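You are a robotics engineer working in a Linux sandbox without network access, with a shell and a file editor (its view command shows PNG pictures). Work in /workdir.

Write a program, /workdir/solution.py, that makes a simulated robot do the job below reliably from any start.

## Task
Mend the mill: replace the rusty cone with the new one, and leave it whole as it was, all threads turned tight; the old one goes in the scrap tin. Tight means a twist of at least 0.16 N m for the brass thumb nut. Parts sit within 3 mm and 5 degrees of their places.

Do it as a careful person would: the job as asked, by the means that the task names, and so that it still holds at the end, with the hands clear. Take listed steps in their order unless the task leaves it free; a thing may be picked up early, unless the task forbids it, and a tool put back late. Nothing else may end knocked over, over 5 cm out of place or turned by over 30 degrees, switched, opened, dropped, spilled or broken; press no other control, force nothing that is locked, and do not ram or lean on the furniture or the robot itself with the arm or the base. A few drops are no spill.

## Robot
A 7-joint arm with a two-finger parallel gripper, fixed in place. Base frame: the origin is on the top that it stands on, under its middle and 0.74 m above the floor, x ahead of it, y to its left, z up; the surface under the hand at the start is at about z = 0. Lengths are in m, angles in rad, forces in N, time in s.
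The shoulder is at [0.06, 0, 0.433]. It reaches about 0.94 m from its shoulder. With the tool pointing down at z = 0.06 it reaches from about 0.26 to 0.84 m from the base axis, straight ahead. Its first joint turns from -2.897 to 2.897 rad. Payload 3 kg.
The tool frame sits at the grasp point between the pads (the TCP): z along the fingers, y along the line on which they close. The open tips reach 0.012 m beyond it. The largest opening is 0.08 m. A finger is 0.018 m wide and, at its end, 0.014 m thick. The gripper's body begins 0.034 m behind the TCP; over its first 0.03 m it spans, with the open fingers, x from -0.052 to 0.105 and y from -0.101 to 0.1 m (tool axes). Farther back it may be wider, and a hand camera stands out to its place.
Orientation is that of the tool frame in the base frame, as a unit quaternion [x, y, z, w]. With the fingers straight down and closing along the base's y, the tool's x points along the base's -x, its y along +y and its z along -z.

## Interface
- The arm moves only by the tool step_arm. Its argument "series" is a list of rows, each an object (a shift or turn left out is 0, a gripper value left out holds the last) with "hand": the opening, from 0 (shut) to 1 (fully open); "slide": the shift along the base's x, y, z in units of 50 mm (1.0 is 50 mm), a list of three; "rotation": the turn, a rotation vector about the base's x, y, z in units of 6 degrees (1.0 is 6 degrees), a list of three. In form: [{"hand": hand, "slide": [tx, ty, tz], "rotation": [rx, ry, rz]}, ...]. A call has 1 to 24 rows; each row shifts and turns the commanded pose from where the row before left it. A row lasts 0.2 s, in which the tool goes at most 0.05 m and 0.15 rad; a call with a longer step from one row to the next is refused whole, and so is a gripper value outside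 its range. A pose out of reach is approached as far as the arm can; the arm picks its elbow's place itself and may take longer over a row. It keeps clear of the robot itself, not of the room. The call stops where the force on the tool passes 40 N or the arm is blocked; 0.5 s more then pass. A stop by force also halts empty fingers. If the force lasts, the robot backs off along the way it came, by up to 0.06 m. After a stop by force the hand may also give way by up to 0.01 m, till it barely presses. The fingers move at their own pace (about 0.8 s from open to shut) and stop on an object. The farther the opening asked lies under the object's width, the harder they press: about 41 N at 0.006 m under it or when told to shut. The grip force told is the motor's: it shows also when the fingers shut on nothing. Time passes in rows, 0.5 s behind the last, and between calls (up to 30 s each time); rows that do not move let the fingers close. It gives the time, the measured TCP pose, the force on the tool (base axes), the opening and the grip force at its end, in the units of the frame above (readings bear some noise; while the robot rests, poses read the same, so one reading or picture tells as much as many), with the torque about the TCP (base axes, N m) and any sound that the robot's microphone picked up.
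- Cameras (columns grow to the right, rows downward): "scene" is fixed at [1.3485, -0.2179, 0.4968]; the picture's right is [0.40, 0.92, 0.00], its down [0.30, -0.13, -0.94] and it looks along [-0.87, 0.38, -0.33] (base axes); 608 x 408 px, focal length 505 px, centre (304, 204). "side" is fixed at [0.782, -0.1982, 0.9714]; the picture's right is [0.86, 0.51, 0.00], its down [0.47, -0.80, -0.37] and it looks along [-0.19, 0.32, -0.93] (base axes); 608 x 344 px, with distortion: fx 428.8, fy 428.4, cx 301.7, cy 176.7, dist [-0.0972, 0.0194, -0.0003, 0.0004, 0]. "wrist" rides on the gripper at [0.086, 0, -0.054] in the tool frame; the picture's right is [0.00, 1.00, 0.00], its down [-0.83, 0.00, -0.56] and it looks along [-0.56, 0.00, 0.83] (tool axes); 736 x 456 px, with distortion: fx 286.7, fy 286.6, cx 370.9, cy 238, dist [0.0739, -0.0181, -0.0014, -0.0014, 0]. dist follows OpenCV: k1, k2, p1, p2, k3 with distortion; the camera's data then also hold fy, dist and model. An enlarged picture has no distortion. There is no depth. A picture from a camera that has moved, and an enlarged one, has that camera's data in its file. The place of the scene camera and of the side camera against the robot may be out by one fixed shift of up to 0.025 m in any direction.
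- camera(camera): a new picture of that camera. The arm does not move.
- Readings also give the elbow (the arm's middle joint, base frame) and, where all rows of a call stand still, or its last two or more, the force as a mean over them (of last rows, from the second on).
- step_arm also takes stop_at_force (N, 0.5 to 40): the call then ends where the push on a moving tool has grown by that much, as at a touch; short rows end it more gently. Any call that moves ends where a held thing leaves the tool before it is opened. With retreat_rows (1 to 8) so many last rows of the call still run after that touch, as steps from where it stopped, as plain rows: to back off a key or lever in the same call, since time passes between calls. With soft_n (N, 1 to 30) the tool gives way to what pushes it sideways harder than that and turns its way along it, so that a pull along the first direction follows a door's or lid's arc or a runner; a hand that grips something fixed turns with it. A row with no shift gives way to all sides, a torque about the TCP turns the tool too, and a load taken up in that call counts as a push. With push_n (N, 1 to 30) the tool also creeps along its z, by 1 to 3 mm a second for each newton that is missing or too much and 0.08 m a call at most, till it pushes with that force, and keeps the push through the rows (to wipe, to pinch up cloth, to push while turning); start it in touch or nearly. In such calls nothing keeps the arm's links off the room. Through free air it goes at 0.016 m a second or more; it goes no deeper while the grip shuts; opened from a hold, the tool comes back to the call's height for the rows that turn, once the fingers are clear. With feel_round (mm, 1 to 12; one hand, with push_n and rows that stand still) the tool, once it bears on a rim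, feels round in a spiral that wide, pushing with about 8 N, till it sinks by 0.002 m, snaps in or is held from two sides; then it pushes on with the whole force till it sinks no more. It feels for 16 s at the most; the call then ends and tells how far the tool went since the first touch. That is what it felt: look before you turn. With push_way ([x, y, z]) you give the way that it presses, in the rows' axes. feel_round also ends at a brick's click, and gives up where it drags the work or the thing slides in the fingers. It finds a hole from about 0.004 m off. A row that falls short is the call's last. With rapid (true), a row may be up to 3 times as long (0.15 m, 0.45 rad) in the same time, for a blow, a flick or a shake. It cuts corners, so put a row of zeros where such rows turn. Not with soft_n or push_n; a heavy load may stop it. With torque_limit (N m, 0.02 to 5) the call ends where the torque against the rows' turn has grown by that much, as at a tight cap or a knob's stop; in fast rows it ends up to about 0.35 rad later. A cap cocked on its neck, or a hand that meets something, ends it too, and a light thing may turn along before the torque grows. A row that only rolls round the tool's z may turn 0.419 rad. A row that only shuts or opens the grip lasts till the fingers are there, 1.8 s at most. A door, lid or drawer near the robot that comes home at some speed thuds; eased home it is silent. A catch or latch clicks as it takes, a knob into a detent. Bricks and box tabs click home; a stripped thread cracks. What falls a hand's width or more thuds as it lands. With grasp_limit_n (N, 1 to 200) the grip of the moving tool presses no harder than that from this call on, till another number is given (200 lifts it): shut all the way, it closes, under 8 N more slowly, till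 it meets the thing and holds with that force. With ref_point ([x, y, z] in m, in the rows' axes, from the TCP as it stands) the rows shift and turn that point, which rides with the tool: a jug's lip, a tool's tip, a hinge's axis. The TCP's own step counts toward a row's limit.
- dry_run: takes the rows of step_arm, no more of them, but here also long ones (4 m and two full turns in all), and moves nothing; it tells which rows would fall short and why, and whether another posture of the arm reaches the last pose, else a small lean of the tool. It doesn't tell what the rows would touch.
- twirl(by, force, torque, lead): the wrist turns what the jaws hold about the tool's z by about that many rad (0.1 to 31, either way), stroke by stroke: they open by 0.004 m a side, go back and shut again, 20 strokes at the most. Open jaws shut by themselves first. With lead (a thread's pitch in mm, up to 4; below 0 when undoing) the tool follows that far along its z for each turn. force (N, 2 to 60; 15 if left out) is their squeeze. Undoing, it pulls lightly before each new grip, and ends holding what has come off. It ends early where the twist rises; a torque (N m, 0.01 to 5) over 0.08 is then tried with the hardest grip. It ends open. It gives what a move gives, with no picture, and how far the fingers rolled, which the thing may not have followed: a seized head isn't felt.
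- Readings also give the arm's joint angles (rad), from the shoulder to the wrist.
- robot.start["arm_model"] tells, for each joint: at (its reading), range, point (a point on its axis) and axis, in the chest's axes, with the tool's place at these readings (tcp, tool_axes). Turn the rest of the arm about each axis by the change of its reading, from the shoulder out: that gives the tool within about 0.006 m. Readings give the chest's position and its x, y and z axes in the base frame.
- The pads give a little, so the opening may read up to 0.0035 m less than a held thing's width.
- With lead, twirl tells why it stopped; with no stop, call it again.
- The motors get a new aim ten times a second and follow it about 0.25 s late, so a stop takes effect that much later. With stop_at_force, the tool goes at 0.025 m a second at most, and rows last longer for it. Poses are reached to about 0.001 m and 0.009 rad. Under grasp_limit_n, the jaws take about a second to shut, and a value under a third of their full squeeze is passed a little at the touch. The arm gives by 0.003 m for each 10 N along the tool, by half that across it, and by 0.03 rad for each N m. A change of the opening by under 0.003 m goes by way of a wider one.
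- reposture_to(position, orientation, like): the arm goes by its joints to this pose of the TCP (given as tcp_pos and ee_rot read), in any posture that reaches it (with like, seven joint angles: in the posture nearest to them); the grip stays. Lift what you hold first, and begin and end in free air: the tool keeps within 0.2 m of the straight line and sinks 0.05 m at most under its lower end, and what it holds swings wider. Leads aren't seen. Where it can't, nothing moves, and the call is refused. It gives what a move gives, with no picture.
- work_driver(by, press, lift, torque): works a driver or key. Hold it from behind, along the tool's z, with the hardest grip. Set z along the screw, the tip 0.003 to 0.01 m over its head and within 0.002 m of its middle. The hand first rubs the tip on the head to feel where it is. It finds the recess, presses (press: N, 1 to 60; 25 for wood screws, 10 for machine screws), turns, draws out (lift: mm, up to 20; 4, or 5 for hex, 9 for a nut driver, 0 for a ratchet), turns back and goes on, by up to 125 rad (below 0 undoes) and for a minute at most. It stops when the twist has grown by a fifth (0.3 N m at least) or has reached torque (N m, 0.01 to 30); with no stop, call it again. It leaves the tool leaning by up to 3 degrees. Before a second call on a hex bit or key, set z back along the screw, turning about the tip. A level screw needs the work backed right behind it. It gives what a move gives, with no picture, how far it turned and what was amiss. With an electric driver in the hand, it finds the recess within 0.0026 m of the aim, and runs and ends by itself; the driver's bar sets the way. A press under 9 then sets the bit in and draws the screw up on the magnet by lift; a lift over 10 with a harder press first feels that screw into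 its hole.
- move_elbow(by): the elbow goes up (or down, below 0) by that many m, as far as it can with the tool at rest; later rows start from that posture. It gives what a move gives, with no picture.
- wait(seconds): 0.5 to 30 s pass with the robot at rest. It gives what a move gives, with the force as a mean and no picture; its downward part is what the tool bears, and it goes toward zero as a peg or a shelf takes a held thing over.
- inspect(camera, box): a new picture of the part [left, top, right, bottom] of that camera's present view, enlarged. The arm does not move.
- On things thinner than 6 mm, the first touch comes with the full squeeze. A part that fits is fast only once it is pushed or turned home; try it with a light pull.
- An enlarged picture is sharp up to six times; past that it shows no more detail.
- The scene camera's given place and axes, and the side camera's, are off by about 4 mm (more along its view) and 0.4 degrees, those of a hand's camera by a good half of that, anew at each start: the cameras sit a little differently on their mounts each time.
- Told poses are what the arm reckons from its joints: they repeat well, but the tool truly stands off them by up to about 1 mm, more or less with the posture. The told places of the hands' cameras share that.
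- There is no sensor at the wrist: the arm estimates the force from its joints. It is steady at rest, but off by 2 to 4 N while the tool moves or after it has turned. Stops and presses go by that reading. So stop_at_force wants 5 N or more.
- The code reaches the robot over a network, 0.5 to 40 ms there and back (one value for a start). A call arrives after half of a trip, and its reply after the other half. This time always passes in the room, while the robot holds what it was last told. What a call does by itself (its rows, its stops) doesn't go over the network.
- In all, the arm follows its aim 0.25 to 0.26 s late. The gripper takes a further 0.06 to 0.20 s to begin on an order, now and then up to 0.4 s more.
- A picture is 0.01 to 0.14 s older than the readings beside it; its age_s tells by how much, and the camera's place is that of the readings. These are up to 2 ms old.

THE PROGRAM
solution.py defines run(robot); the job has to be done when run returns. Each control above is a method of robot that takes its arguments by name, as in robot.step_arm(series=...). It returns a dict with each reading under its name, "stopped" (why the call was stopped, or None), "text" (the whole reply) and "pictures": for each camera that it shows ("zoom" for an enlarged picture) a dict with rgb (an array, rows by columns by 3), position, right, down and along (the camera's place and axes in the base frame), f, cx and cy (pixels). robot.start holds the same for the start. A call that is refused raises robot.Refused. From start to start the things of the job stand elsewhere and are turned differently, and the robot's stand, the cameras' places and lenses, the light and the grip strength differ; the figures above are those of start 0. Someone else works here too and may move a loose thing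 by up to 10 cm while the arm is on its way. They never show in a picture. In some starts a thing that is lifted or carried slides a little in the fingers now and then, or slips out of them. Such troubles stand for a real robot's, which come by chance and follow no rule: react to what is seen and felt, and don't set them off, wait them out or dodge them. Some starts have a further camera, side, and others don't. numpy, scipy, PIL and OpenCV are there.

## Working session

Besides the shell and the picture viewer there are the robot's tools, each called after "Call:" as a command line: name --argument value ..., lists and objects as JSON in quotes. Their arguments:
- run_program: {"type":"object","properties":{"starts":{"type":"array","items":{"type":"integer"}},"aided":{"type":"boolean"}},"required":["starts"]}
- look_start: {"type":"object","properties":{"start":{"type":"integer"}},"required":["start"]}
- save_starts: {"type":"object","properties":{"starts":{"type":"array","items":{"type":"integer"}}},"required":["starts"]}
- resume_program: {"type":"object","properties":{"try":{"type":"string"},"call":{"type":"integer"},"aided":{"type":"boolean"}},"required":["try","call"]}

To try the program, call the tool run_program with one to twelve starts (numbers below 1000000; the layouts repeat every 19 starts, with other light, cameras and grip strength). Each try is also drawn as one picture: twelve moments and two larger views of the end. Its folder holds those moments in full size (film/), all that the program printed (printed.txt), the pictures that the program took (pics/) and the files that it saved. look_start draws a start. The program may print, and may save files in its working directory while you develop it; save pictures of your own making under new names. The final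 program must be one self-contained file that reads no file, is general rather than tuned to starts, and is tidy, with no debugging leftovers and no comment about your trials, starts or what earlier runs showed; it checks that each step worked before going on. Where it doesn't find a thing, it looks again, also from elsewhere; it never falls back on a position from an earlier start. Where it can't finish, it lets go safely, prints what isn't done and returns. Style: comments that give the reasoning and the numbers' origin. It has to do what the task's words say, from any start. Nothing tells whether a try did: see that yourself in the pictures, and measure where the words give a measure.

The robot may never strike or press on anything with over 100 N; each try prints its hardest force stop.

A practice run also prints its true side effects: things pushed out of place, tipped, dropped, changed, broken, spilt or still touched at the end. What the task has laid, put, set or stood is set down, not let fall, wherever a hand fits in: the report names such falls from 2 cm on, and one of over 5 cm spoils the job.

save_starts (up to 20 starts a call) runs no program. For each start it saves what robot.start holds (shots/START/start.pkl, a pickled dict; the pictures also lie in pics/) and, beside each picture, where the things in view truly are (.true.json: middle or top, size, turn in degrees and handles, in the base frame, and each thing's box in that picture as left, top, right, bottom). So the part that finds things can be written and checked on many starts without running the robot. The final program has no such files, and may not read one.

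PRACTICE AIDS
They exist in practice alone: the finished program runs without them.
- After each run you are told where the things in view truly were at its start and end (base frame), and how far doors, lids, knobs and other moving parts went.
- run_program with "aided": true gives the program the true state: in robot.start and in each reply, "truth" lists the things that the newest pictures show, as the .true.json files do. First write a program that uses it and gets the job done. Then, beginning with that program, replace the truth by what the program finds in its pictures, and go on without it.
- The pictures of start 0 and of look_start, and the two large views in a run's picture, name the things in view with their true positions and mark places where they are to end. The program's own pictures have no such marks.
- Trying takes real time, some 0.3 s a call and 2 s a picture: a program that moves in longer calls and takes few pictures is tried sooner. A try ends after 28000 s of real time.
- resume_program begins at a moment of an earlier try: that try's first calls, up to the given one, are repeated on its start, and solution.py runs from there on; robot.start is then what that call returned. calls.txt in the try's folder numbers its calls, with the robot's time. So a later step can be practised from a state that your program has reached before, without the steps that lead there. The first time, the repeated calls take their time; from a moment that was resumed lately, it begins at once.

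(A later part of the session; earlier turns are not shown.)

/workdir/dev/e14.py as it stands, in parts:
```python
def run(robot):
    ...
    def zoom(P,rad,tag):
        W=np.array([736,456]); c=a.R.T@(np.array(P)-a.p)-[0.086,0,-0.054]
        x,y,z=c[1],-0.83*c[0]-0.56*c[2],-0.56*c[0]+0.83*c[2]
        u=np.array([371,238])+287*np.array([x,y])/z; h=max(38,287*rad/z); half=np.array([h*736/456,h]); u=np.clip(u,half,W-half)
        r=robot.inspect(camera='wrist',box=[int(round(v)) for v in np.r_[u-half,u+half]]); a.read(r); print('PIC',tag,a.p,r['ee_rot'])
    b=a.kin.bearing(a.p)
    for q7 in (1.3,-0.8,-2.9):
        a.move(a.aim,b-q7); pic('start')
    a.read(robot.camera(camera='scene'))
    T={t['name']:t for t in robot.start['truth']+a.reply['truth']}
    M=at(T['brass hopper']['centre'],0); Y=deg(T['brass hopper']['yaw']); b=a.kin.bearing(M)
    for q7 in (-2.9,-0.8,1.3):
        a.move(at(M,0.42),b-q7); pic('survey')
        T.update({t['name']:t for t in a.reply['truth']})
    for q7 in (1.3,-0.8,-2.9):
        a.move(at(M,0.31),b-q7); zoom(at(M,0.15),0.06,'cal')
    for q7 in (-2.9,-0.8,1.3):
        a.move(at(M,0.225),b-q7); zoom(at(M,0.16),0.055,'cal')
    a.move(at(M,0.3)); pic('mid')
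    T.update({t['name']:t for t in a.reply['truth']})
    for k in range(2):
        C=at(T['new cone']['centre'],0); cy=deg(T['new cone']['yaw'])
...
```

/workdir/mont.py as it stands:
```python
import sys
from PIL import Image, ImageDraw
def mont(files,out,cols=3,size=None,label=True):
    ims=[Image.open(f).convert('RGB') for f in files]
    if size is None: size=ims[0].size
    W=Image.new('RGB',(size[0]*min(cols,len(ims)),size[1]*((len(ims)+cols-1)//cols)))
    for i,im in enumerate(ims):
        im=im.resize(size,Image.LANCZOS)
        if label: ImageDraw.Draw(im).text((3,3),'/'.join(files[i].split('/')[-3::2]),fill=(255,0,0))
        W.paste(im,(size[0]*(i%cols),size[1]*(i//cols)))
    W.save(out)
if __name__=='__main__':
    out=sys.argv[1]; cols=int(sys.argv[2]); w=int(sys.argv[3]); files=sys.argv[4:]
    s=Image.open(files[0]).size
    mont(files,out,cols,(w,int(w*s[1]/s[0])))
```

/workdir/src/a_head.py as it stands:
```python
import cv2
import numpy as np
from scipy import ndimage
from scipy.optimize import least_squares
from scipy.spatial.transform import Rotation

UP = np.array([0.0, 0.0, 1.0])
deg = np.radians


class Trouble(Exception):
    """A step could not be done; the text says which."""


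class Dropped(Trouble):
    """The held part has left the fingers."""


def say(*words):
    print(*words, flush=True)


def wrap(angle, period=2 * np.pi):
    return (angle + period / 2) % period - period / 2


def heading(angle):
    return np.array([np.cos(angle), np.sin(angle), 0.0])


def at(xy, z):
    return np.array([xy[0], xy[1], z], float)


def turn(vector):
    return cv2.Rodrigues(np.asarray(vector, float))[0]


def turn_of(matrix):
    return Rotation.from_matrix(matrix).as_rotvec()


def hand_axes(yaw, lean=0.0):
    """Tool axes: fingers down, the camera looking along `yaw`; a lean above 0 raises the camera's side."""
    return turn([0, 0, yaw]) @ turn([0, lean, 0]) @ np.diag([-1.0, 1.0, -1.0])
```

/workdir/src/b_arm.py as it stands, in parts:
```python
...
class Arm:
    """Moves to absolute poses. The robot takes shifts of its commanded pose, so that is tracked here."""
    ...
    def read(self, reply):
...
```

Call:
run_program --starts '[2,19,20,22,23,24,25,26,27,28,29,30]' --aided true

```text
start 2: the program crashed; ended at 2 s after 2 calls; force stops 0; side effects: none; picture: runs/016_start2/film.png
truly, at the start (base frame, m): new cone middle [0.648, 0.04, 0.045], turned 80.0 degrees; brass hopper middle [0.5, 0.12, 0.117], turned 0.0 degrees; hopper lid middle [0.5, 0.12, 0.146], turned 0.0 degrees; mill crank middle [0.535, 0.12, 0.176], turned 0.0 degrees; brass thumb nut middle [0.5, 0.12, 0.182], turned 0.0 degrees; scrap top [0.711, 0.179, 0.004], turned 83.0 degrees; poppy mill leaflet middle [0.496, 0.46, 0.133], turned -1.0 degrees
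truly, at the end (base frame, m): new cone middle [0.648, 0.04, 0.045], turned 80.0 degrees; brass hopper middle [0.5, 0.12, 0.117], turned 0.0 degrees; hopper lid middle [0.5, 0.12, 0.146], turned 0.0 degrees; mill crank middle [0.535, 0.12, 0.176], turned 0.0 degrees; brass thumb nut middle [0.5, 0.12, 0.182], turned 0.0 degrees; scrap top [0.711, 0.179, 0.004], turned 83.0 degrees; poppy mill leaflet middle [0.496, 0.46, 0.133], turned -1.0 degrees
Traceback (most recent call last):
  File "solution.py", line 291, in run
    a.move(a.aim,b-q7); pic('start')
                        ~~~^^^^^^^^^
  File "solution.py", line 283, in pic
    r=robot.camera(camera='wrist'); a.read(r); print('PIC',tag,a.p,r['ee_rot']); return Picture(r['pictures']['wrist'])
                                    ~~~~~~^^^
  File "solution.py", line 264, in _read
    _old_read(self, reply)
    ~~~~~~~~~^^^^^^^^^^^^^
  File "solution.py", line 113, in read
    self.p = np.array(reply["tcp_pos"])
                      ~~~~~^^^^^^^^^^^
KeyError: 'tcp_pos'

start 19: the program crashed; ended at 4 s after 2 calls; force stops 0; side effects: none; picture: runs/016_start19/film.png
truly, at the start (base frame, m): new cone middle [0.715, 0.081, 0.045], turned -3.0 degrees; brass hopper middle [0.55, 0.12, 0.117], turned 0.0 degrees; hopper lid middle [0.55, 0.12, 0.146], turned 0.0 degrees; mill crank middle [0.585, 0.12, 0.176], turned 0.0 degrees; brass thumb nut middle [0.55, 0.12, 0.182], turned 0.0 degrees; scrap top [0.792, 0.193, 0.004], turned 0.0 degrees
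truly, at the end (base frame, m): new cone middle [0.715, 0.081, 0.045], turned -3.0 degrees; brass hopper middle [0.55, 0.12, 0.117], turned 0.0 degrees; hopper lid middle [0.55, 0.12, 0.146], turned 0.0 degrees; mill crank middle [0.585, 0.12, 0.176], turned 0.0 degrees; brass thumb nut middle [0.55, 0.12, 0.182], turned 0.0 degrees; scrap top [0.792, 0.193, 0.004], turned 0.0 degrees
Traceback (most recent call last):
  File "solution.py", line 291, in run
    a.move(a.aim,b-q7); pic('start')
                        ~~~^^^^^^^^^
  File "solution.py", line 283, in pic
    r=robot.camera(camera='wrist'); a.read(r); print('PIC',tag,a.p,r['ee_rot']); return Picture(r['pictures']['wrist'])
                                    ~~~~~~^^^
  File "solution.py", line 264, in _read
    _old_read(self, reply)
    ~~~~~~~~~^^^^^^^^^^^^^
  File "solution.py", line 113, in read
    self.p = np.array(reply["tcp_pos"])
                      ~~~~~^^^^^^^^^^^
KeyError: 'tcp_pos'

start 20: the program crashed; ended at 2 s after 2 calls; force stops 0; side effects: none; picture: runs/016_start20/film.png
truly, at the start (base frame, m): new cone middle [0.686, 0.104, 0.045], turned 143.0 degrees; brass hopper middle [0.5, 0.12, 0.117], turned 0.0 degrees; hopper lid middle [0.5, 0.12, 0.146], turned 0.0 degrees; mill crank middle [0.535, 0.12, 0.176], turned 0.0 degrees; brass thumb nut middle [0.5, 0.12, 0.182], turned 0.0 degrees; scrap top [0.748, 0.241, 0.004], turned 4.0 degrees; poppy mill leaflet middle [0.383, 0.38, 0.133], turned 8.0 degrees
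truly, at the end (base frame, m): new cone middle [0.686, 0.104, 0.045], turned 143.0 degrees; brass hopper middle [0.5, 0.12, 0.117], turned 0.0 degrees; hopper lid middle [0.5, 0.12, 0.146], turned 0.0 degrees; mill crank middle [0.535, 0.12, 0.176], turned 0.0 degrees; brass thumb nut middle [0.5, 0.12, 0.182], turned 0.0 degrees; scrap top [0.748, 0.241, 0.004], turned 4.0 degrees; poppy mill leaflet middle [0.383, 0.38, 0.133], turned 8.0 degrees
Traceback (most recent call last):
  File "solution.py", line 291, in run
    a.move(a.aim,b-q7); pic('start')
                        ~~~^^^^^^^^^
  File "solution.py", line 283, in pic
    r=robot.camera(camera='wrist'); a.read(r); print('PIC',tag,a.p,r['ee_rot']); return Picture(r['pictures']['wrist'])
                                    ~~~~~~^^^
  File "solution.py", line 264, in _read
    _old_read(self, reply)
    ~~~~~~~~~^^^^^^^^^^^^^
  File "solution.py", line 113, in read
    self.p = np.array(reply["tcp_pos"])
                      ~~~~~^^^^^^^^^^^
KeyError: 'tcp_pos'

start 22: the program crashed; ended at 1 s after 2 calls; force stops 0; side effects: none; picture: runs/016_start22/film.png
truly, at the start (base frame, m): new cone middle [0.415, 0.364, 0.045], turned -175.0 degrees; brass hopper middle [0.304, 0.403, 0.117], turned 45.0 degrees; hopper lid middle [0.304, 0.403, 0.146], turned 45.0 degrees; mill crank middle [0.329, 0.428, 0.176], turned 45.0 degrees; brass thumb nut middle [0.304, 0.403, 0.182], turned 45.0 degrees; scrap top [0.607, 0.516, 0.004], turned 21.0 degrees; poppy mill leaflet middle [0.055, 0.497, 0.133], turned 47.0 degrees
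truly, at the end (base frame, m): new cone middle [0.415, 0.364, 0.045], turned -175.0 degrees; brass hopper middle [0.304, 0.403, 0.117], turned 45.0 degrees; hopper lid middle [0.304, 0.403, 0.146], turned 45.0 degrees; mill crank middle [0.329, 0.428, 0.176], turned 45.0 degrees; brass thumb nut middle [0.304, 0.403, 0.182], turned 45.0 degrees; scrap top [0.607, 0.516, 0.004], turned 21.0 degrees; poppy mill leaflet middle [0.055, 0.497, 0.133], turned 47.0 degrees
Traceback (most recent call last):
  File "solution.py", line 291, in run
    a.move(a.aim,b-q7); pic('start')
                        ~~~^^^^^^^^^
  File "solution.py", line 283, in pic
    r=robot.camera(camera='wrist'); a.read(r); print('PIC',tag,a.p,r['ee_rot']); return Picture(r['pictures']['wrist'])
                                    ~~~~~~^^^
  File "solution.py", line 264, in _read
    _old_read(self, reply)
    ~~~~~~~~~^^^^^^^^^^^^^
  File "solution.py", line 113, in read
    self.p = np.array(reply["tcp_pos"])
                      ~~~~~^^^^^^^^^^^
KeyError: 'tcp_pos'

start 23: the program crashed; ended at 3 s after 2 calls; force stops 0; side effects: none; picture: runs/016_start23/film.png
truly, at the start (base frame, m): new cone middle [0.759, 0.1, 0.045], turned -29.0 degrees; brass hopper middle [0.55, 0.12, 0.117], turned 0.0 degrees; hopper lid middle [0.55, 0.12, 0.146], turned 0.0 degrees; mill crank middle [0.585, 0.12, 0.176], turned 0.0 degrees; brass thumb nut middle [0.55, 0.12, 0.182], turned 0.0 degrees; scrap top [0.804, -0.015, 0.004], turned -9.0 degrees
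truly, at the end (base frame, m): new cone middle [0.759, 0.1, 0.045], turned -29.0 degrees; brass hopper middle [0.55, 0.12, 0.117], turned 0.0 degrees; hopper lid middle [0.55, 0.12, 0.146], turned 0.0 degrees; mill crank middle [0.585, 0.12, 0.176], turned 0.0 degrees; brass thumb nut middle [0.55, 0.12, 0.182], turned 0.0 degrees; scrap top [0.804, -0.015, 0.004], turned -9.0 degrees
Traceback (most recent call last):
  File "solution.py", line 291, in run
    a.move(a.aim,b-q7); pic('start')
                        ~~~^^^^^^^^^
  File "solution.py", line 283, in pic
    r=robot.camera(camera='wrist'); a.read(r); print('PIC',tag,a.p,r['ee_rot']); return Picture(r['pictures']['wrist'])
                                    ~~~~~~^^^
  File "solution.py", line 264, in _read
    _old_read(self, reply)
    ~~~~~~~~~^^^^^^^^^^^^^
  File "solution.py", line 113, in read
    self.p = np.array(reply["tcp_pos"])
                      ~~~~~^^^^^^^^^^^
KeyError: 'tcp_pos'

start 24: the program crashed; ended at 2 s after 2 calls; force stops 0; side effects: none; picture: runs/016_start24/film.png
truly, at the start (base frame, m): new cone middle [0.319, 0.415, 0.045], turned -80.0 degrees; brass hopper middle [0.198, 0.368, 0.117], turned 45.0 degrees; hopper lid middle [0.198, 0.368, 0.146], turned 45.0 degrees; mill crank middle [0.223, 0.392, 0.176], turned 45.0 degrees; brass thumb nut middle [0.198, 0.368, 0.182], turned 45.0 degrees; scrap top [0.399, 0.552, 0.004], turned -55.0 degrees; poppy mill leaflet middle [-0.061, 0.468, 0.133], turned 38.0 degrees
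truly, at the end (base frame, m): new cone middle [0.319, 0.415, 0.045], turned -80.0 degrees; brass hopper middle [0.198, 0.368, 0.117], turned 45.0 degrees; hopper lid middle [0.198, 0.368, 0.146], turned 45.0 degrees; mill crank middle [0.223, 0.392, 0.176], turned 45.0 degrees; brass thumb nut middle [0.198, 0.368, 0.182], turned 45.0 degrees; scrap top [0.399, 0.552, 0.004], turned -55.0 degrees; poppy mill leaflet middle [-0.061, 0.468, 0.133], turned 38.0 degrees
Traceback (most recent call last):
  File "solution.py", line 291, in run
    a.move(a.aim,b-q7); pic('start')
                        ~~~^^^^^^^^^
  File "solution.py", line 283, in pic
    r=robot.camera(camera='wrist'); a.read(r); print('PIC',tag,a.p,r['ee_rot']); return Picture(r['pictures']['wrist'])
                                    ~~~~~~^^^
  File "solution.py", line 264, in _read
    _old_read(self, reply)
    ~~~~~~~~~^^^^^^^^^^^^^
  File "solution.py", line 113, in read
    self.p = np.array(reply["tcp_pos"])
                      ~~~~~^^^^^^^^^^^
KeyError: 'tcp_pos'

start 25: the program crashed; ended at 7 s after 3 calls; force stops 0; side effects: none; picture: runs/016_start25/film.png
truly, at the start (base frame, m): new cone middle [-0.01, -0.521, 0.045], turned -85.0 degrees; brass hopper middle [0.12, -0.35, 0.117], turned -90.0 degrees; hopper lid middle [0.12, -0.35, 0.146], turned -90.0 degrees; mill crank middle [0.12, -0.385, 0.176], turned -90.0 degrees; brass thumb nut middle [0.12, -0.35, 0.182], turned -90.0 degrees; scrap top [0.168, -0.705, 0.004], turned -59.0 degrees; poppy mill leaflet middle [0.466, -0.438, 0.133], turned -92.0 degrees
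truly, at the end (base frame, m): new cone middle [-0.01, -0.521, 0.045], turned -85.0 degrees; brass hopper middle [0.12, -0.35, 0.117], turned -90.0 degrees; hopper lid middle [0.12, -0.35, 0.146], turned -90.0 degrees; mill crank middle [0.12, -0.385, 0.176], turned -90.0 degrees; brass thumb nut middle [0.12, -0.35, 0.182], turned -90.0 degrees; scrap top [0.168, -0.705, 0.004], turned -59.0 degrees; poppy mill leaflet middle [0.466, -0.438, 0.133], turned -92.0 degrees
Traceback (most recent call last):
  File "solution.py", line 291, in run
    a.move(a.aim,b-q7); pic('start')
                        ~~~^^^^^^^^^
  File "solution.py", line 283, in pic
    r=robot.camera(camera='wrist'); a.read(r); print('PIC',tag,a.p,r['ee_rot']); return Picture(r['pictures']['wrist'])
                                    ~~~~~~^^^
  File "solution.py", line 264, in _read
    _old_read(self, reply)
    ~~~~~~~~~^^^^^^^^^^^^^
  File "solution.py", line 113, in read
    self.p = np.array(reply["tcp_pos"])
                      ~~~~~^^^^^^^^^^^
KeyError: 'tcp_pos'

start 26: the program crashed; ended at 2 s after 2 calls; force stops 0; side effects: none; picture: runs/016_start26/film.png
truly, at the start (base frame, m): new cone middle [0.155, 0.497, 0.045], turned -72.0 degrees; brass hopper middle [0.233, 0.403, 0.117], turned 45.0 degrees; hopper lid middle [0.233, 0.403, 0.146], turned 45.0 degrees; mill crank middle [0.258, 0.428, 0.176], turned 45.0 degrees; brass thumb nut middle [0.233, 0.403, 0.182], turned 45.0 degrees; scrap top [0.367, 0.623, 0.004], turned 176.0 degrees; poppy mill leaflet middle [0.064, 0.68, 0.133], turned 48.0 degrees
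truly, at the end (base frame, m): new cone middle [0.155, 0.497, 0.045], turned -72.0 degrees; brass hopper middle [0.233, 0.403, 0.117], turned 45.0 degrees; hopper lid middle [0.233, 0.403, 0.146], turned 45.0 degrees; mill crank middle [0.258, 0.428, 0.176], turned 45.0 degrees; brass thumb nut middle [0.233, 0.403, 0.182], turned 45.0 degrees; scrap top [0.367, 0.623, 0.004], turned 176.0 degrees; poppy mill leaflet middle [0.064, 0.68, 0.133], turned 48.0 degrees
Traceback (most recent call last):
  File "solution.py", line 291, in run
    a.move(a.aim,b-q7); pic('start')
                        ~~~^^^^^^^^^
  File "solution.py", line 283, in pic
    r=robot.camera(camera='wrist'); a.read(r); print('PIC',tag,a.p,r['ee_rot']); return Picture(r['pictures']['wrist'])
                                    ~~~~~~^^^
  File "solution.py", line 264, in _read
    _old_read(self, reply)
    ~~~~~~~~~^^^^^^^^^^^^^
  File "solution.py", line 113, in read
    self.p = np.array(reply["tcp_pos"])
                      ~~~~~^^^^^^^^^^^
KeyError: 'tcp_pos'

start 27: the program crashed; ended at 6 s after 3 calls; force stops 0; side effects: none; picture: runs/016_start27/film.png
truly, at the start (base frame, m): new cone middle [0.606, -0.322, 0.045], turned 109.0 degrees; brass hopper middle [0.403, -0.233, 0.117], turned -45.0 degrees; hopper lid middle [0.403, -0.233, 0.146], turned -45.0 degrees; mill crank middle [0.428, -0.258, 0.176], turned -45.0 degrees; brass thumb nut middle [0.403, -0.233, 0.182], turned -45.0 degrees; scrap top [0.616, -0.498, 0.004], turned -23.0 degrees
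truly, at the end (base frame, m): new cone middle [0.606, -0.322, 0.045], turned 109.0 degrees; brass hopper middle [0.403, -0.233, 0.117], turned -45.0 degrees; hopper lid middle [0.403, -0.233, 0.146], turned -45.0 degrees; mill crank middle [0.428, -0.258, 0.176], turned -45.0 degrees; brass thumb nut middle [0.403, -0.233, 0.182], turned -45.0 degrees; scrap top [0.616, -0.498, 0.004], turned -23.0 degrees
Traceback (most recent call last):
  File "solution.py", line 291, in run
    a.move(a.aim,b-q7); pic('start')
                        ~~~^^^^^^^^^
  File "solution.py", line 283, in pic
    r=robot.camera(camera='wrist'); a.read(r); print('PIC',tag,a.p,r['ee_rot']); return Picture(r['pictures']['wrist'])
                                    ~~~~~~^^^
  File "solution.py", line 264, in _read
    _old_read(self, reply)
    ~~~~~~~~~^^^^^^^^^^^^^
  File "solution.py", line 113, in read
    self.p = np.array(reply["tcp_pos"])
                      ~~~~~^^^^^^^^^^^
KeyError: 'tcp_pos'

start 28: the program crashed; ended at 2 s after 2 calls; force stops 0; side effects: none; picture: runs/016_start28/film.png
truly, at the start (base frame, m): new cone middle [0.689, 0.082, 0.045], turned 46.0 degrees; brass hopper middle [0.55, 0.12, 0.117], turned 0.0 degrees; hopper lid middle [0.55, 0.12, 0.146], turned 0.0 degrees; mill crank middle [0.585, 0.12, 0.176], turned 0.0 degrees; brass thumb nut middle [0.55, 0.12, 0.182], turned 0.0 degrees; scrap top [0.835, 0.056, 0.004], turned -71.0 degrees; poppy mill leaflet middle [0.55, 0.369, 0.133], turned -14.0 degrees
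truly, at the end (base frame, m): new cone middle [0.689, 0.082, 0.045], turned 46.0 degrees; brass hopper middle [0.55, 0.12, 0.117], turned 0.0 degrees; hopper lid middle [0.55, 0.12, 0.146], turned 0.0 degrees; mill crank middle [0.585, 0.12, 0.176], turned 0.0 degrees; brass thumb nut middle [0.55, 0.12, 0.182], turned 0.0 degrees; scrap top [0.835, 0.056, 0.004], turned -71.0 degrees; poppy mill leaflet middle [0.55, 0.369, 0.133], turned -14.0 degrees
Traceback (most recent call last):
  File "solution.py", line 291, in run
    a.move(a.aim,b-q7); pic('start')
                        ~~~^^^^^^^^^
  File "solution.py", line 283, in pic
    r=robot.camera(camera='wrist'); a.read(r); print('PIC',tag,a.p,r['ee_rot']); return Picture(r['pictures']['wrist'])
                                    ~~~~~~^^^
  File "solution.py", line 264, in _read
    _old_read(self, reply)
    ~~~~~~~~~^^^^^^^^^^^^^
  File "solution.py", line 113, in read
    self.p = np.array(reply["tcp_pos"])
                      ~~~~~^^^^^^^^^^^
KeyError: 'tcp_pos'

start 29: the program crashed; ended at 5 s after 2 calls; force stops 0; side effects: none; picture: runs/016_start29/film.png
truly, at the start (base frame, m): new cone middle [0.431, -0.2, 0.045], turned -54.0 degrees; brass hopper middle [0.332, -0.233, 0.117], turned -45.0 degrees; hopper lid middle [0.332, -0.233, 0.146], turned -45.0 degrees; mill crank middle [0.357, -0.258, 0.176], turned -45.0 degrees; brass thumb nut middle [0.332, -0.233, 0.182], turned -45.0 degrees; scrap top [0.47, -0.395, 0.004], turned 133.0 degrees; poppy mill leaflet middle [0.594, -0.127, 0.133], turned -53.0 degrees; scrap tin middle [0.47, -0.395, 0.015], turned 133.0 degrees
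truly, at the end (base frame, m): new cone middle [0.431, -0.2, 0.045], turned -54.0 degrees; brass hopper middle [0.332, -0.233, 0.117], turned -45.0 degrees; hopper lid middle [0.332, -0.233, 0.146], turned -45.0 degrees; mill crank middle [0.357, -0.258, 0.176], turned -45.0 degrees; brass thumb nut middle [0.332, -0.233, 0.182], turned -45.0 degrees; scrap top [0.47, -0.395, 0.004], turned 133.0 degrees; poppy mill leaflet middle [0.594, -0.127, 0.133], turned -53.0 degrees; scrap tin middle [0.47, -0.395, 0.015], turned 133.0 degrees
Traceback (most recent call last):
  File "solution.py", line 291, in run
    a.move(a.aim,b-q7); pic('start')
                        ~~~^^^^^^^^^
  File "solution.py", line 283, in pic
    r=robot.camera(camera='wrist'); a.read(r); print('PIC',tag,a.p,r['ee_rot']); return Picture(r['pictures']['wrist'])
                                    ~~~~~~^^^
  File "solution.py", line 264, in _read
    _old_read(self, reply)
    ~~~~~~~~~^^^^^^^^^^^^^
  File "solution.py", line 113, in read
    self.p = np.array(reply["tcp_pos"])
                      ~~~~~^^^^^^^^^^^
KeyError: 'tcp_pos'

start 30: the program crashed; ended at 4 s after 2 calls; force stops 0; side effects: none; picture: runs/016_start30/film.png
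truly, at the start (base frame, m): new cone middle [0.432, 0.011, 0.045], turned -58.0 degrees; brass hopper middle [0.45, 0.12, 0.117], turned 0.0 degrees; hopper lid middle [0.45, 0.12, 0.146], turned 0.0 degrees; mill crank middle [0.485, 0.12, 0.176], turned 0.0 degrees; brass thumb nut middle [0.45, 0.12, 0.182], turned 0.0 degrees; scrap top [0.698, 0.007, 0.004], turned -39.0 degrees
truly, at the end (base frame, m): new cone middle [0.432, 0.011, 0.045], turned -58.0 degrees; brass hopper middle [0.45, 0.12, 0.117], turned 0.0 degrees; hopper lid middle [0.45, 0.12, 0.146], turned 0.0 degrees; mill crank middle [0.485, 0.12, 0.176], turned 0.0 degrees; brass thumb nut middle [0.45, 0.12, 0.182], turned 0.0 degrees; scrap top [0.698, 0.007, 0.004], turned -39.0 degrees
Traceback (most recent call last):
  File "solution.py", line 291, in run
    a.move(a.aim,b-q7); pic('start')
                        ~~~^^^^^^^^^
  File "solution.py", line 283, in pic
    r=robot.camera(camera='wrist'); a.read(r); print('PIC',tag,a.p,r['ee_rot']); return Picture(r['pictures']['wrist'])
                                    ~~~~~~^^^
  File "solution.py", line 264, in _read
    _old_read(self, reply)
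    ~~~~~~~~~^^^^^^^^^^^^^
  File "solution.py", line 113, in read
    self.p = np.array(reply["tcp_pos"])
                      ~~~~~^^^^^^^^^^^
KeyError: 'tcp_pos'
```

```bash
cd /workdir && cat > dev/dbg.py <<'EOF'


import pickle, time, traceback
np.set_printoptions(precision=4, suppress=True, linewidth=170)
_log = open('log.txt', 'w')
def log(*a):
    print(*a, file=_log, flush=True)
TRUTH = {}
def note(reply):
    for t in reply.get('truth', []): TRUTH[t['name']] = t
def tr(arm, *names):
    for t in arm.reply.get('truth', []):
        if any(n in t['name'] for n in names): log('   TRUE', t['name'], t.get('centre'), t['yaw'], t.get('tilt'), t.get('foot_top_z'))
def tru(arm, name):
    return TRUTH.get(name)
def st(arm, tag=''):
    r = arm.reply
    log('%-10s' % tag, arm.p, 'yaw %.1f' % np.degrees(arm.yaw), 'F', r['ft_force'], 'gap', r['finger_gap'], 'q', np.round(arm.q, 1), 't', r['clock'], (r['stopped'] or '')[:60])
_old_read = Arm.read
_seen = {}
def _read(self, reply):
    _old_read(self, reply); note(reply)
    h = str(getattr(self.holding, 'name', self.holding))
    for t in reply.get('truth', []):
        if 'centre' not in t and 'top' not in t: continue
        c = np.array(t.get('centre', t.get('top'))); n = t['name']; yaw = t['yaw']; tilt = t.get('tilt', 0)
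        held = bool(self.holding) and n.endswith(h)
        if held:
            c = self.R.T @ (c - self.p); yaw = np.degrees(wrap(deg(yaw) - np.arctan2(-self.R[0, 1], self.R[1, 1])))
        old = _seen.get(n)
        if old is None or old[0] != held:
            _seen[n] = (held, c, yaw, tilt)
            if old is not None: log('   #', n, 'HELD' if held else 'free', np.round(c, 4), 'yaw %.0f tilt %s' % (yaw, tilt), 't', reply['clock'])
        elif np.linalg.norm(c - old[1]) > 0.0022 or (abs(wrap(deg(yaw - old[2]))) > deg(4) and 'nut' not in n) or abs(tilt - old[3]) > 3:
            log('   #', n, 'SLID' if held else 'MOVED', np.round(c, 4), 'by', np.round(c - old[1], 4), 'yaw %.0f tilt %s' % (yaw, tilt), 't', reply['clock'], 'tcp', self.p, 'gap', self.gap)
            _seen[n] = (held, c, yaw, tilt)
    return reply
Arm.read = _read
EOF
cat > dev/tail.py <<'EOF'


_run = run
def run(robot):
    t0 = time.time()
    try:
        _run(robot)
    except Exception:
        log(traceback.format_exc()); print('CRASH', traceback.format_exc().strip().split('\n')[-1])
    log('real', time.time() - t0)
EOF
python3 - <<'EOF'
s=open('dev/e14.py').read()
s=s.replace("a.read(r); print('PIC'","note(r); log('PIC'").replace("r['ee_rot']","a.reply['ee_rot']").replace("a.read(robot.camera(camera='scene'))","note(robot.camera(camera='scene'))")
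s=s.replace("T={t['name']:t for t in robot.start['truth']+a.reply['truth']}","T=TRUTH").replace("T.update({t['name']:t for t in a.reply['truth']})","pass").replace("print(","log(")
open('dev/e14.py','w').write(s)
EOF
cat src/a_head.py src/b_arm.py src/c_picture.py dev/dbg.py dev/e14.py dev/tail.py > solution.py; rm -rf runs/016_*
```

```text
(no output)
```

Call:
run_program --starts '[2]' --aided true

```text
start 2: the program ran to its end; ended at 119 s after 73 calls; force stops 0; side effects: none; picture: runs/017_start2/film.png
truly, at the start (base frame, m): new cone middle [0.648, 0.04, 0.045], turned 80.0 degrees; brass hopper middle [0.5, 0.12, 0.117], turned 0.0 degrees; hopper lid middle [0.5, 0.12, 0.146], turned 0.0 degrees; mill crank middle [0.535, 0.12, 0.176], turned 0.0 degrees; brass thumb nut middle [0.5, 0.12, 0.182], turned 0.0 degrees; scrap top [0.711, 0.179, 0.004], turned 83.0 degrees; poppy mill leaflet middle [0.496, 0.46, 0.133], turned -1.0 degrees
truly, at the end (base frame, m): new cone middle [0.795, -0.036, 0.014], turned -62.0 degrees; brass hopper middle [0.5, 0.12, 0.117], turned 0.0 degrees; hopper lid middle [0.5, 0.12, 0.146], turned 0.0 degrees; mill crank middle [0.535, 0.12, 0.176], turned 0.0 degrees; brass thumb nut middle [0.5, 0.12, 0.182], turned 0.0 degrees; scrap top [0.711, 0.179, 0.004], turned 83.0 degrees; scrap tin middle [0.711, 0.179, 0.015], turned 83.0 degrees; poppy mill leaflet middle [0.496, 0.46, 0.133], turned -1.0 degrees
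```

```bash
cd /workdir; grep -v PIC runs/017_start2/log.txt | cut -c1-220; cat runs/017_start2/pics/0*_zoom.json | head -c 600
```

```text
   # new cone HELD [ 0.0005 -0.0001  0.0434] yaw -90 tilt 0 t 78.5
put        [0.648 0.04  0.088] yaw 169.9 F [0.2, 0.0, -3.6] gap 0.013 q [ 0.1  0.7 -0.   2.   0.1  0.4 -3. ] t 103.2 stopped in row 24: the force on the tool changed by as much 
   # new cone free [0.649 0.04  0.045] yaw 80 tilt 0 t 104.1
   # new cone HELD [-0.     -0.0005  0.0424] yaw -90 tilt 0 t 115.8
   # new cone SLID [0.3187 0.102  0.2852] by [0.3187 0.1025 0.2428] yaw 128 tilt 96 t 117.9 tcp [0.4997 0.1202 0.2998] gap 0.0
DROP       [0.4997 0.1202 0.2998] yaw 169.9 F [1.7, -1.1, -1.7] gap 0.0 q [ 0.2 -0.1  0.   2.5  0.   0.7 -2.7] t 117.9 stopped in row 6: the held thing left the tool; the commande
]
elbow: [0.1202, 0.017, 0.7541]
joints allow a turn about the tool's z of: [4.712, -0.873]
chest position: [-0.0002, -0.0002, 0.433]
chest axes: [[1.0, 0.0, 0.0], [0.0, 1.0, 0.0], [0.0, 0.0, 1.0]]
heard: thud
stopped in row 6: the held thing left the tool; the commanded pose is now the measured one
   # new cone free [ 0.795 -0.036  0.014] yaw -62 tilt 96 t 118.7
real 98.43145871162415
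real 98.43188333511353
{"position": [0.456, 0.193, 0.3643], "right": [0.8609, 0.5086, 0.0006], "down": [0.42, -0.7116, 0.5631], "along": [0.2868, -0.4846, -0.8264], "f": 865.0, "cx": 366.9, "cy": 409.1, "age_s": 0.044}{"position": [0.4588, 0.0444, 0.3646], "right": [-0.8761, 0.482, -0.0004], "down": [0.3986, 0.725, 0.5616], "along": [0.2711, 0.4919, -0.8273], "f": 865.0, "cx": 366.9, "cy": 409.1, "age_s": 0.049}{"position": [0.5854, 0.1217, 0.3641], "right": [0.0285, -0.9996, 0.0], "down": [-0.8274, -0.0235, 0.5611], "along": [-0.5609, -0.0161, -0.8277], "f": 865.0, "cx": 366.9, "cy": 409.1, "age_s": 0.054}{"positio
```

Call:
run_program --starts '[19,20,22,23,24,25,26,27,28,29,30,31]' --aided true

```text
start 19: the program ran to its end; ended at 113 s after 75 calls; force stops 0; side effects: none; picture: runs/018_start19/film.png
truly, at the start (base frame, m): new cone middle [0.715, 0.081, 0.045], turned -3.0 degrees; brass hopper middle [0.55, 0.12, 0.117], turned 0.0 degrees; hopper lid middle [0.55, 0.12, 0.146], turned 0.0 degrees; mill crank middle [0.585, 0.12, 0.176], turned 0.0 degrees; brass thumb nut middle [0.55, 0.12, 0.182], turned 0.0 degrees; scrap top [0.792, 0.193, 0.004], turned 0.0 degrees
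truly, at the end (base frame, m): new cone middle [0.715, 0.081, 0.045], turned -3.0 degrees; brass hopper middle [0.55, 0.12, 0.117], turned 0.0 degrees; hopper lid middle [0.55, 0.12, 0.146], turned 0.0 degrees; mill crank middle [0.585, 0.12, 0.176], turned 0.0 degrees; brass thumb nut middle [0.55, 0.12, 0.182], turned 0.0 degrees; scrap top [0.792, 0.193, 0.004], turned 0.0 degrees; scrap tin middle [0.792, 0.193, 0.015], turned 0.0 degrees; poppy mill leaflet middle [0.635, 0.398, 0.133], turned 0.0 degrees

start 20: the program ran to its end; ended at 136 s after 80 calls; force stops 0; side effects: none; picture: runs/018_start20/film.png
truly, at the start (base frame, m): new cone middle [0.686, 0.104, 0.045], turned 143.0 degrees; brass hopper middle [0.5, 0.12, 0.117], turned 0.0 degrees; hopper lid middle [0.5, 0.12, 0.146], turned 0.0 degrees; mill crank middle [0.535, 0.12, 0.176], turned 0.0 degrees; brass thumb nut middle [0.5, 0.12, 0.182], turned 0.0 degrees; scrap top [0.748, 0.241, 0.004], turned 4.0 degrees; poppy mill leaflet middle [0.383, 0.38, 0.133], turned 8.0 degrees
truly, at the end (base frame, m): new cone middle [0.687, 0.104, 0.045], turned 143.0 degrees; brass hopper middle [0.5, 0.12, 0.117], turned 0.0 degrees; hopper lid middle [0.5, 0.12, 0.146], turned 0.0 degrees; mill crank middle [0.535, 0.12, 0.176], turned 0.0 degrees; brass thumb nut middle [0.5, 0.12, 0.182], turned 0.0 degrees; rusty cone middle [0.5, 0.12, 0.128], turned 0.0 degrees; scrap top [0.748, 0.241, 0.004], turned 4.0 degrees; scrap tin middle [0.748, 0.241, 0.015], turned 4.0 degrees; poppy mill leaflet middle [0.383, 0.38, 0.133], turned 8.0 degrees

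start 22: the program ran to its end; ended at 56 s after 38 calls; force stops 0; side effects: none; picture: runs/018_start22/film.png
truly, at the start (base frame, m): new cone middle [0.415, 0.364, 0.045], turned -175.0 degrees; brass hopper middle [0.304, 0.403, 0.117], turned 45.0 degrees; hopper lid middle [0.304, 0.403, 0.146], turned 45.0 degrees; mill crank middle [0.329, 0.428, 0.176], turned 45.0 degrees; brass thumb nut middle [0.304, 0.403, 0.182], turned 45.0 degrees; scrap top [0.607, 0.516, 0.004], turned 21.0 degrees; poppy mill leaflet middle [0.055, 0.497, 0.133], turned 47.0 degrees
truly, at the end (base frame, m): new cone middle [0.415, 0.364, 0.045], turned -175.0 degrees; brass hopper middle [0.304, 0.403, 0.117], turned 45.0 degrees; hopper lid middle [0.304, 0.403, 0.146], turned 45.0 degrees; mill crank middle [0.329, 0.428, 0.176], turned 45.0 degrees; brass thumb nut middle [0.304, 0.403, 0.182], turned 45.0 degrees; scrap top [0.607, 0.516, 0.004], turned 21.0 degrees; scrap tin middle [0.607, 0.516, 0.015], turned 21.0 degrees; poppy mill leaflet middle [0.055, 0.497, 0.133], turned 47.0 degrees

start 23: the program ran to its end; ended at 140 s after 80 calls; force stops 0; side effects: none; picture: runs/018_start23/film.png
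truly, at the start (base frame, m): new cone middle [0.759, 0.1, 0.045], turned -29.0 degrees; brass hopper middle [0.55, 0.12, 0.117], turned 0.0 degrees; hopper lid middle [0.55, 0.12, 0.146], turned 0.0 degrees; mill crank middle [0.585, 0.12, 0.176], turned 0.0 degrees; brass thumb nut middle [0.55, 0.12, 0.182], turned 0.0 degrees; scrap top [0.804, -0.015, 0.004], turned -9.0 degrees
truly, at the end (base frame, m): new cone middle [0.758, 0.099, 0.045], turned -29.0 degrees; brass hopper middle [0.55, 0.12, 0.117], turned 0.0 degrees; hopper lid middle [0.55, 0.12, 0.146], turned 0.0 degrees; mill crank middle [0.585, 0.12, 0.176], turned 0.0 degrees; brass thumb nut middle [0.55, 0.12, 0.182], turned 0.0 degrees; rusty cone middle [0.55, 0.12, 0.128], turned 0.0 degrees; scrap top [0.804, -0.015, 0.004], turned -9.0 degrees; scrap tin middle [0.804, -0.015, 0.015], turned -9.0 degrees; poppy mill leaflet middle [0.525, 0.379, 0.133], turned -13.0 degrees

start 24: the program ran to its end; ended at 58 s after 38 calls; force stops 0; side effects: none; picture: runs/018_start24/film.png
truly, at the start (base frame, m): new cone middle [0.319, 0.415, 0.045], turned -80.0 degrees; brass hopper middle [0.198, 0.368, 0.117], turned 45.0 degrees; hopper lid middle [0.198, 0.368, 0.146], turned 45.0 degrees; mill crank middle [0.223, 0.392, 0.176], turned 45.0 degrees; brass thumb nut middle [0.198, 0.368, 0.182], turned 45.0 degrees; scrap top [0.399, 0.552, 0.004], turned -55.0 degrees; poppy mill leaflet middle [-0.061, 0.468, 0.133], turned 38.0 degrees
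truly, at the end (base frame, m): new cone middle [0.319, 0.415, 0.045], turned -80.0 degrees; brass hopper middle [0.198, 0.368, 0.117], turned 45.0 degrees; hopper lid middle [0.198, 0.368, 0.146], turned 45.0 degrees; mill crank middle [0.223, 0.392, 0.176], turned 45.0 degrees; brass thumb nut middle [0.198, 0.368, 0.182], turned 45.0 degrees; scrap top [0.399, 0.552, 0.004], turned -55.0 degrees; scrap tin middle [0.399, 0.552, 0.015], turned -55.0 degrees; poppy mill leaflet middle [-0.061, 0.468, 0.133], turned 38.0 degrees

start 25: the program ran to its end; ended at 118 s after 76 calls; force stops 0; side effects: none; picture: runs/018_start25/film.png
truly, at the start (base frame, m): new cone middle [-0.01, -0.521, 0.045], turned -85.0 degrees; brass hopper middle [0.12, -0.35, 0.117], turned -90.0 degrees; hopper lid middle [0.12, -0.35, 0.146], turned -90.0 degrees; mill crank middle [0.12, -0.385, 0.176], turned -90.0 degrees; brass thumb nut middle [0.12, -0.35, 0.182], turned -90.0 degrees; scrap top [0.168, -0.705, 0.004], turned -59.0 degrees; poppy mill leaflet middle [0.466, -0.438, 0.133], turned -92.0 degrees
truly, at the end (base frame, m): new cone middle [-0.01, -0.52, 0.045], turned -85.0 degrees; brass hopper middle [0.12, -0.35, 0.117], turned -90.0 degrees; hopper lid middle [0.12, -0.35, 0.146], turned -90.0 degrees; mill crank middle [0.12, -0.385, 0.176], turned -90.0 degrees; brass thumb nut middle [0.12, -0.35, 0.182], turned -90.0 degrees; scrap top [0.168, -0.705, 0.004], turned -59.0 degrees; scrap tin middle [0.168, -0.705, 0.015], turned -59.0 degrees

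start 26: the program ran to its end; ended at 59 s after 38 calls; force stops 0; side effects: none; picture: runs/018_start26/film.png
truly, at the start (base frame, m): new cone middle [0.155, 0.497, 0.045], turned -72.0 degrees; brass hopper middle [0.233, 0.403, 0.117], turned 45.0 degrees; hopper lid middle [0.233, 0.403, 0.146], turned 45.0 degrees; mill crank middle [0.258, 0.428, 0.176], turned 45.0 degrees; brass thumb nut middle [0.233, 0.403, 0.182], turned 45.0 degrees; scrap top [0.367, 0.623, 0.004], turned 176.0 degrees; poppy mill leaflet middle [0.064, 0.68, 0.133], turned 48.0 degrees
truly, at the end (base frame, m): new cone middle [0.155, 0.497, 0.045], turned -72.0 degrees; brass hopper middle [0.233, 0.403, 0.117], turned 45.0 degrees; hopper lid middle [0.233, 0.403, 0.146], turned 45.0 degrees; mill crank middle [0.258, 0.428, 0.176], turned 45.0 degrees; brass thumb nut middle [0.233, 0.403, 0.182], turned 45.0 degrees; scrap top [0.367, 0.623, 0.004], turned 176.0 degrees; poppy mill leaflet middle [0.064, 0.68, 0.133], turned 48.0 degrees; scrap tin middle [0.367, 0.623, 0.015], turned 176.0 degrees

start 27: the program ran to its end; ended at 122 s after 77 calls; force stops 0; side effects: none; picture: runs/018_start27/film.png
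truly, at the start (base frame, m): new cone middle [0.606, -0.322, 0.045], turned 109.0 degrees; brass hopper middle [0.403, -0.233, 0.117], turned -45.0 degrees; hopper lid middle [0.403, -0.233, 0.146], turned -45.0 degrees; mill crank middle [0.428, -0.258, 0.176], turned -45.0 degrees; brass thumb nut middle [0.403, -0.233, 0.182], turned -45.0 degrees; scrap top [0.616, -0.498, 0.004], turned -23.0 degrees
truly, at the end (base frame, m): new cone middle [0.606, -0.322, 0.045], turned 109.0 degrees; brass hopper middle [0.403, -0.233, 0.117], turned -45.0 degrees; hopper lid middle [0.403, -0.233, 0.146], turned -45.0 degrees; mill crank middle [0.428, -0.258, 0.176], turned -45.0 degrees; brass thumb nut middle [0.403, -0.233, 0.182], turned -45.0 degrees; scrap top [0.616, -0.498, 0.004], turned -23.0 degrees; poppy mill leaflet middle [0.594, -0.103, 0.133], turned -43.0 degrees; scrap tin middle [0.616, -0.498, 0.015], turned -23.0 degrees

start 28: the program ran to its end; ended at 59 s after 38 calls; force stops 0; side effects: none; picture: runs/018_start28/film.png
truly, at the start (base frame, m): new cone middle [0.689, 0.082, 0.045], turned 46.0 degrees; brass hopper middle [0.55, 0.12, 0.117], turned 0.0 degrees; hopper lid middle [0.55, 0.12, 0.146], turned 0.0 degrees; mill crank middle [0.585, 0.12, 0.176], turned 0.0 degrees; brass thumb nut middle [0.55, 0.12, 0.182], turned 0.0 degrees; scrap top [0.835, 0.056, 0.004], turned -71.0 degrees; poppy mill leaflet middle [0.55, 0.369, 0.133], turned -14.0 degrees
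truly, at the end (base frame, m): new cone middle [0.689, 0.082, 0.045], turned 46.0 degrees; brass hopper middle [0.55, 0.12, 0.117], turned 0.0 degrees; hopper lid middle [0.55, 0.12, 0.146], turned 0.0 degrees; mill crank middle [0.585, 0.12, 0.176], turned 0.0 degrees; brass thumb nut middle [0.55, 0.12, 0.182], turned 0.0 degrees; scrap top [0.835, 0.056, 0.004], turned -71.0 degrees; scrap tin middle [0.835, 0.056, 0.015], turned -71.0 degrees; poppy mill leaflet middle [0.55, 0.369, 0.133], turned -14.0 degrees

start 29: the program ran to its end; ended at 60 s after 38 calls; force stops 0; side effects: none; picture: runs/018_start29/film.png
truly, at the start (base frame, m): new cone middle [0.431, -0.2, 0.045], turned -54.0 degrees; brass hopper middle [0.332, -0.233, 0.117], turned -45.0 degrees; hopper lid middle [0.332, -0.233, 0.146], turned -45.0 degrees; mill crank middle [0.357, -0.258, 0.176], turned -45.0 degrees; brass thumb nut middle [0.332, -0.233, 0.182], turned -45.0 degrees; scrap top [0.47, -0.395, 0.004], turned 133.0 degrees; poppy mill leaflet middle [0.594, -0.127, 0.133], turned -53.0 degrees; scrap tin middle [0.47, -0.395, 0.015], turned 133.0 degrees
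truly, at the end (base frame, m): new cone middle [0.431, -0.2, 0.045], turned -54.0 degrees; brass hopper middle [0.332, -0.233, 0.117], turned -45.0 degrees; hopper lid middle [0.332, -0.233, 0.146], turned -45.0 degrees; mill crank middle [0.357, -0.258, 0.176], turned -45.0 degrees; brass thumb nut middle [0.332, -0.233, 0.182], turned -45.0 degrees; scrap top [0.47, -0.395, 0.004], turned 133.0 degrees; poppy mill leaflet middle [0.594, -0.127, 0.133], turned -53.0 degrees; scrap tin middle [0.47, -0.395, 0.015], turned 133.0 degrees

start 30: the program ran to its end; ended at 60 s after 38 calls; force stops 0; side effects: none; picture: runs/018_start30/film.png
truly, at the start (base frame, m): new cone middle [0.432, 0.011, 0.045], turned -58.0 degrees; brass hopper middle [0.45, 0.12, 0.117], turned 0.0 degrees; hopper lid middle [0.45, 0.12, 0.146], turned 0.0 degrees; mill crank middle [0.485, 0.12, 0.176], turned 0.0 degrees; brass thumb nut middle [0.45, 0.12, 0.182], turned 0.0 degrees; scrap top [0.698, 0.007, 0.004], turned -39.0 degrees
truly, at the end (base frame, m): new cone middle [0.432, 0.011, 0.045], turned -58.0 degrees; brass hopper middle [0.45, 0.12, 0.117], turned 0.0 degrees; hopper lid middle [0.45, 0.12, 0.146], turned 0.0 degrees; mill crank middle [0.485, 0.12, 0.176], turned 0.0 degrees; brass thumb nut middle [0.45, 0.12, 0.182], turned 0.0 degrees; scrap top [0.698, 0.007, 0.004], turned -39.0 degrees; poppy mill leaflet middle [0.431, 0.338, 0.133], turned -12.0 degrees; scrap tin middle [0.698, 0.007, 0.015], turned -39.0 degrees

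start 31: the program ran to its end; ended at 124 s after 76 calls; force stops 0; side effects: none; picture: runs/018_start31/film.png
truly, at the start (base frame, m): new cone middle [0.498, 0.441, 0.045], turned -77.0 degrees; brass hopper middle [0.445, 0.262, 0.117], turned 45.0 degrees; hopper lid middle [0.445, 0.262, 0.146], turned 45.0 degrees; mill crank middle [0.47, 0.287, 0.176], turned 45.0 degrees; brass thumb nut middle [0.445, 0.262, 0.182], turned 45.0 degrees; scrap top [0.651, 0.377, 0.004], turned 155.0 degrees; poppy mill leaflet middle [0.288, 0.483, 0.133], turned 52.0 degrees
truly, at the end (base frame, m): new cone middle [0.498, 0.441, 0.045], turned -77.0 degrees; brass hopper middle [0.445, 0.262, 0.117], turned 45.0 degrees; hopper lid middle [0.445, 0.262, 0.146], turned 45.0 degrees; mill crank middle [0.47, 0.287, 0.176], turned 45.0 degrees; brass thumb nut middle [0.445, 0.262, 0.182], turned 45.0 degrees; scrap top [0.651, 0.377, 0.004], turned 155.0 degrees; poppy mill leaflet middle [0.288, 0.483, 0.133], turned 52.0 degrees; scrap tin middle [0.651, 0.377, 0.015], turned 155.0 degrees
```

```bash
cd /workdir; grep -E "SLID|MOVED|DROP|Error" runs/018_*/log.txt | cut -c1-200; ls runs/018_start19/pics/*.png | xargs -n1 basename | tr '\n' ' '; python3 mont.py m.png 6 300 $(for s in 19 20 22 23 24 25 26 27 28 29 30 31; do ls runs/018_start$s/pics/*_wrist.png | sed -n 5,7p; done)
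```

```text
000_scene.png 000_side.png 000_wrist.png 002_wrist.png 006_wrist.png 010_wrist.png 011_scene.png 013_wrist.png 017_wrist.png 021_wrist.png 023_zoom.png 027_zoom.png 031_zoom.png 033_zoom.png 037_zoom.png 041_zoom.png 043_wrist.png 045_wrist.png 048_zoom.png 051_zoom.png 055_zoom.png 057_zoom.png 062_zoom.png 070_wrist.png 072_zoom.png 076_zoom.png 079_zoom.png 082_zoom.png 086_zoom.png 
```

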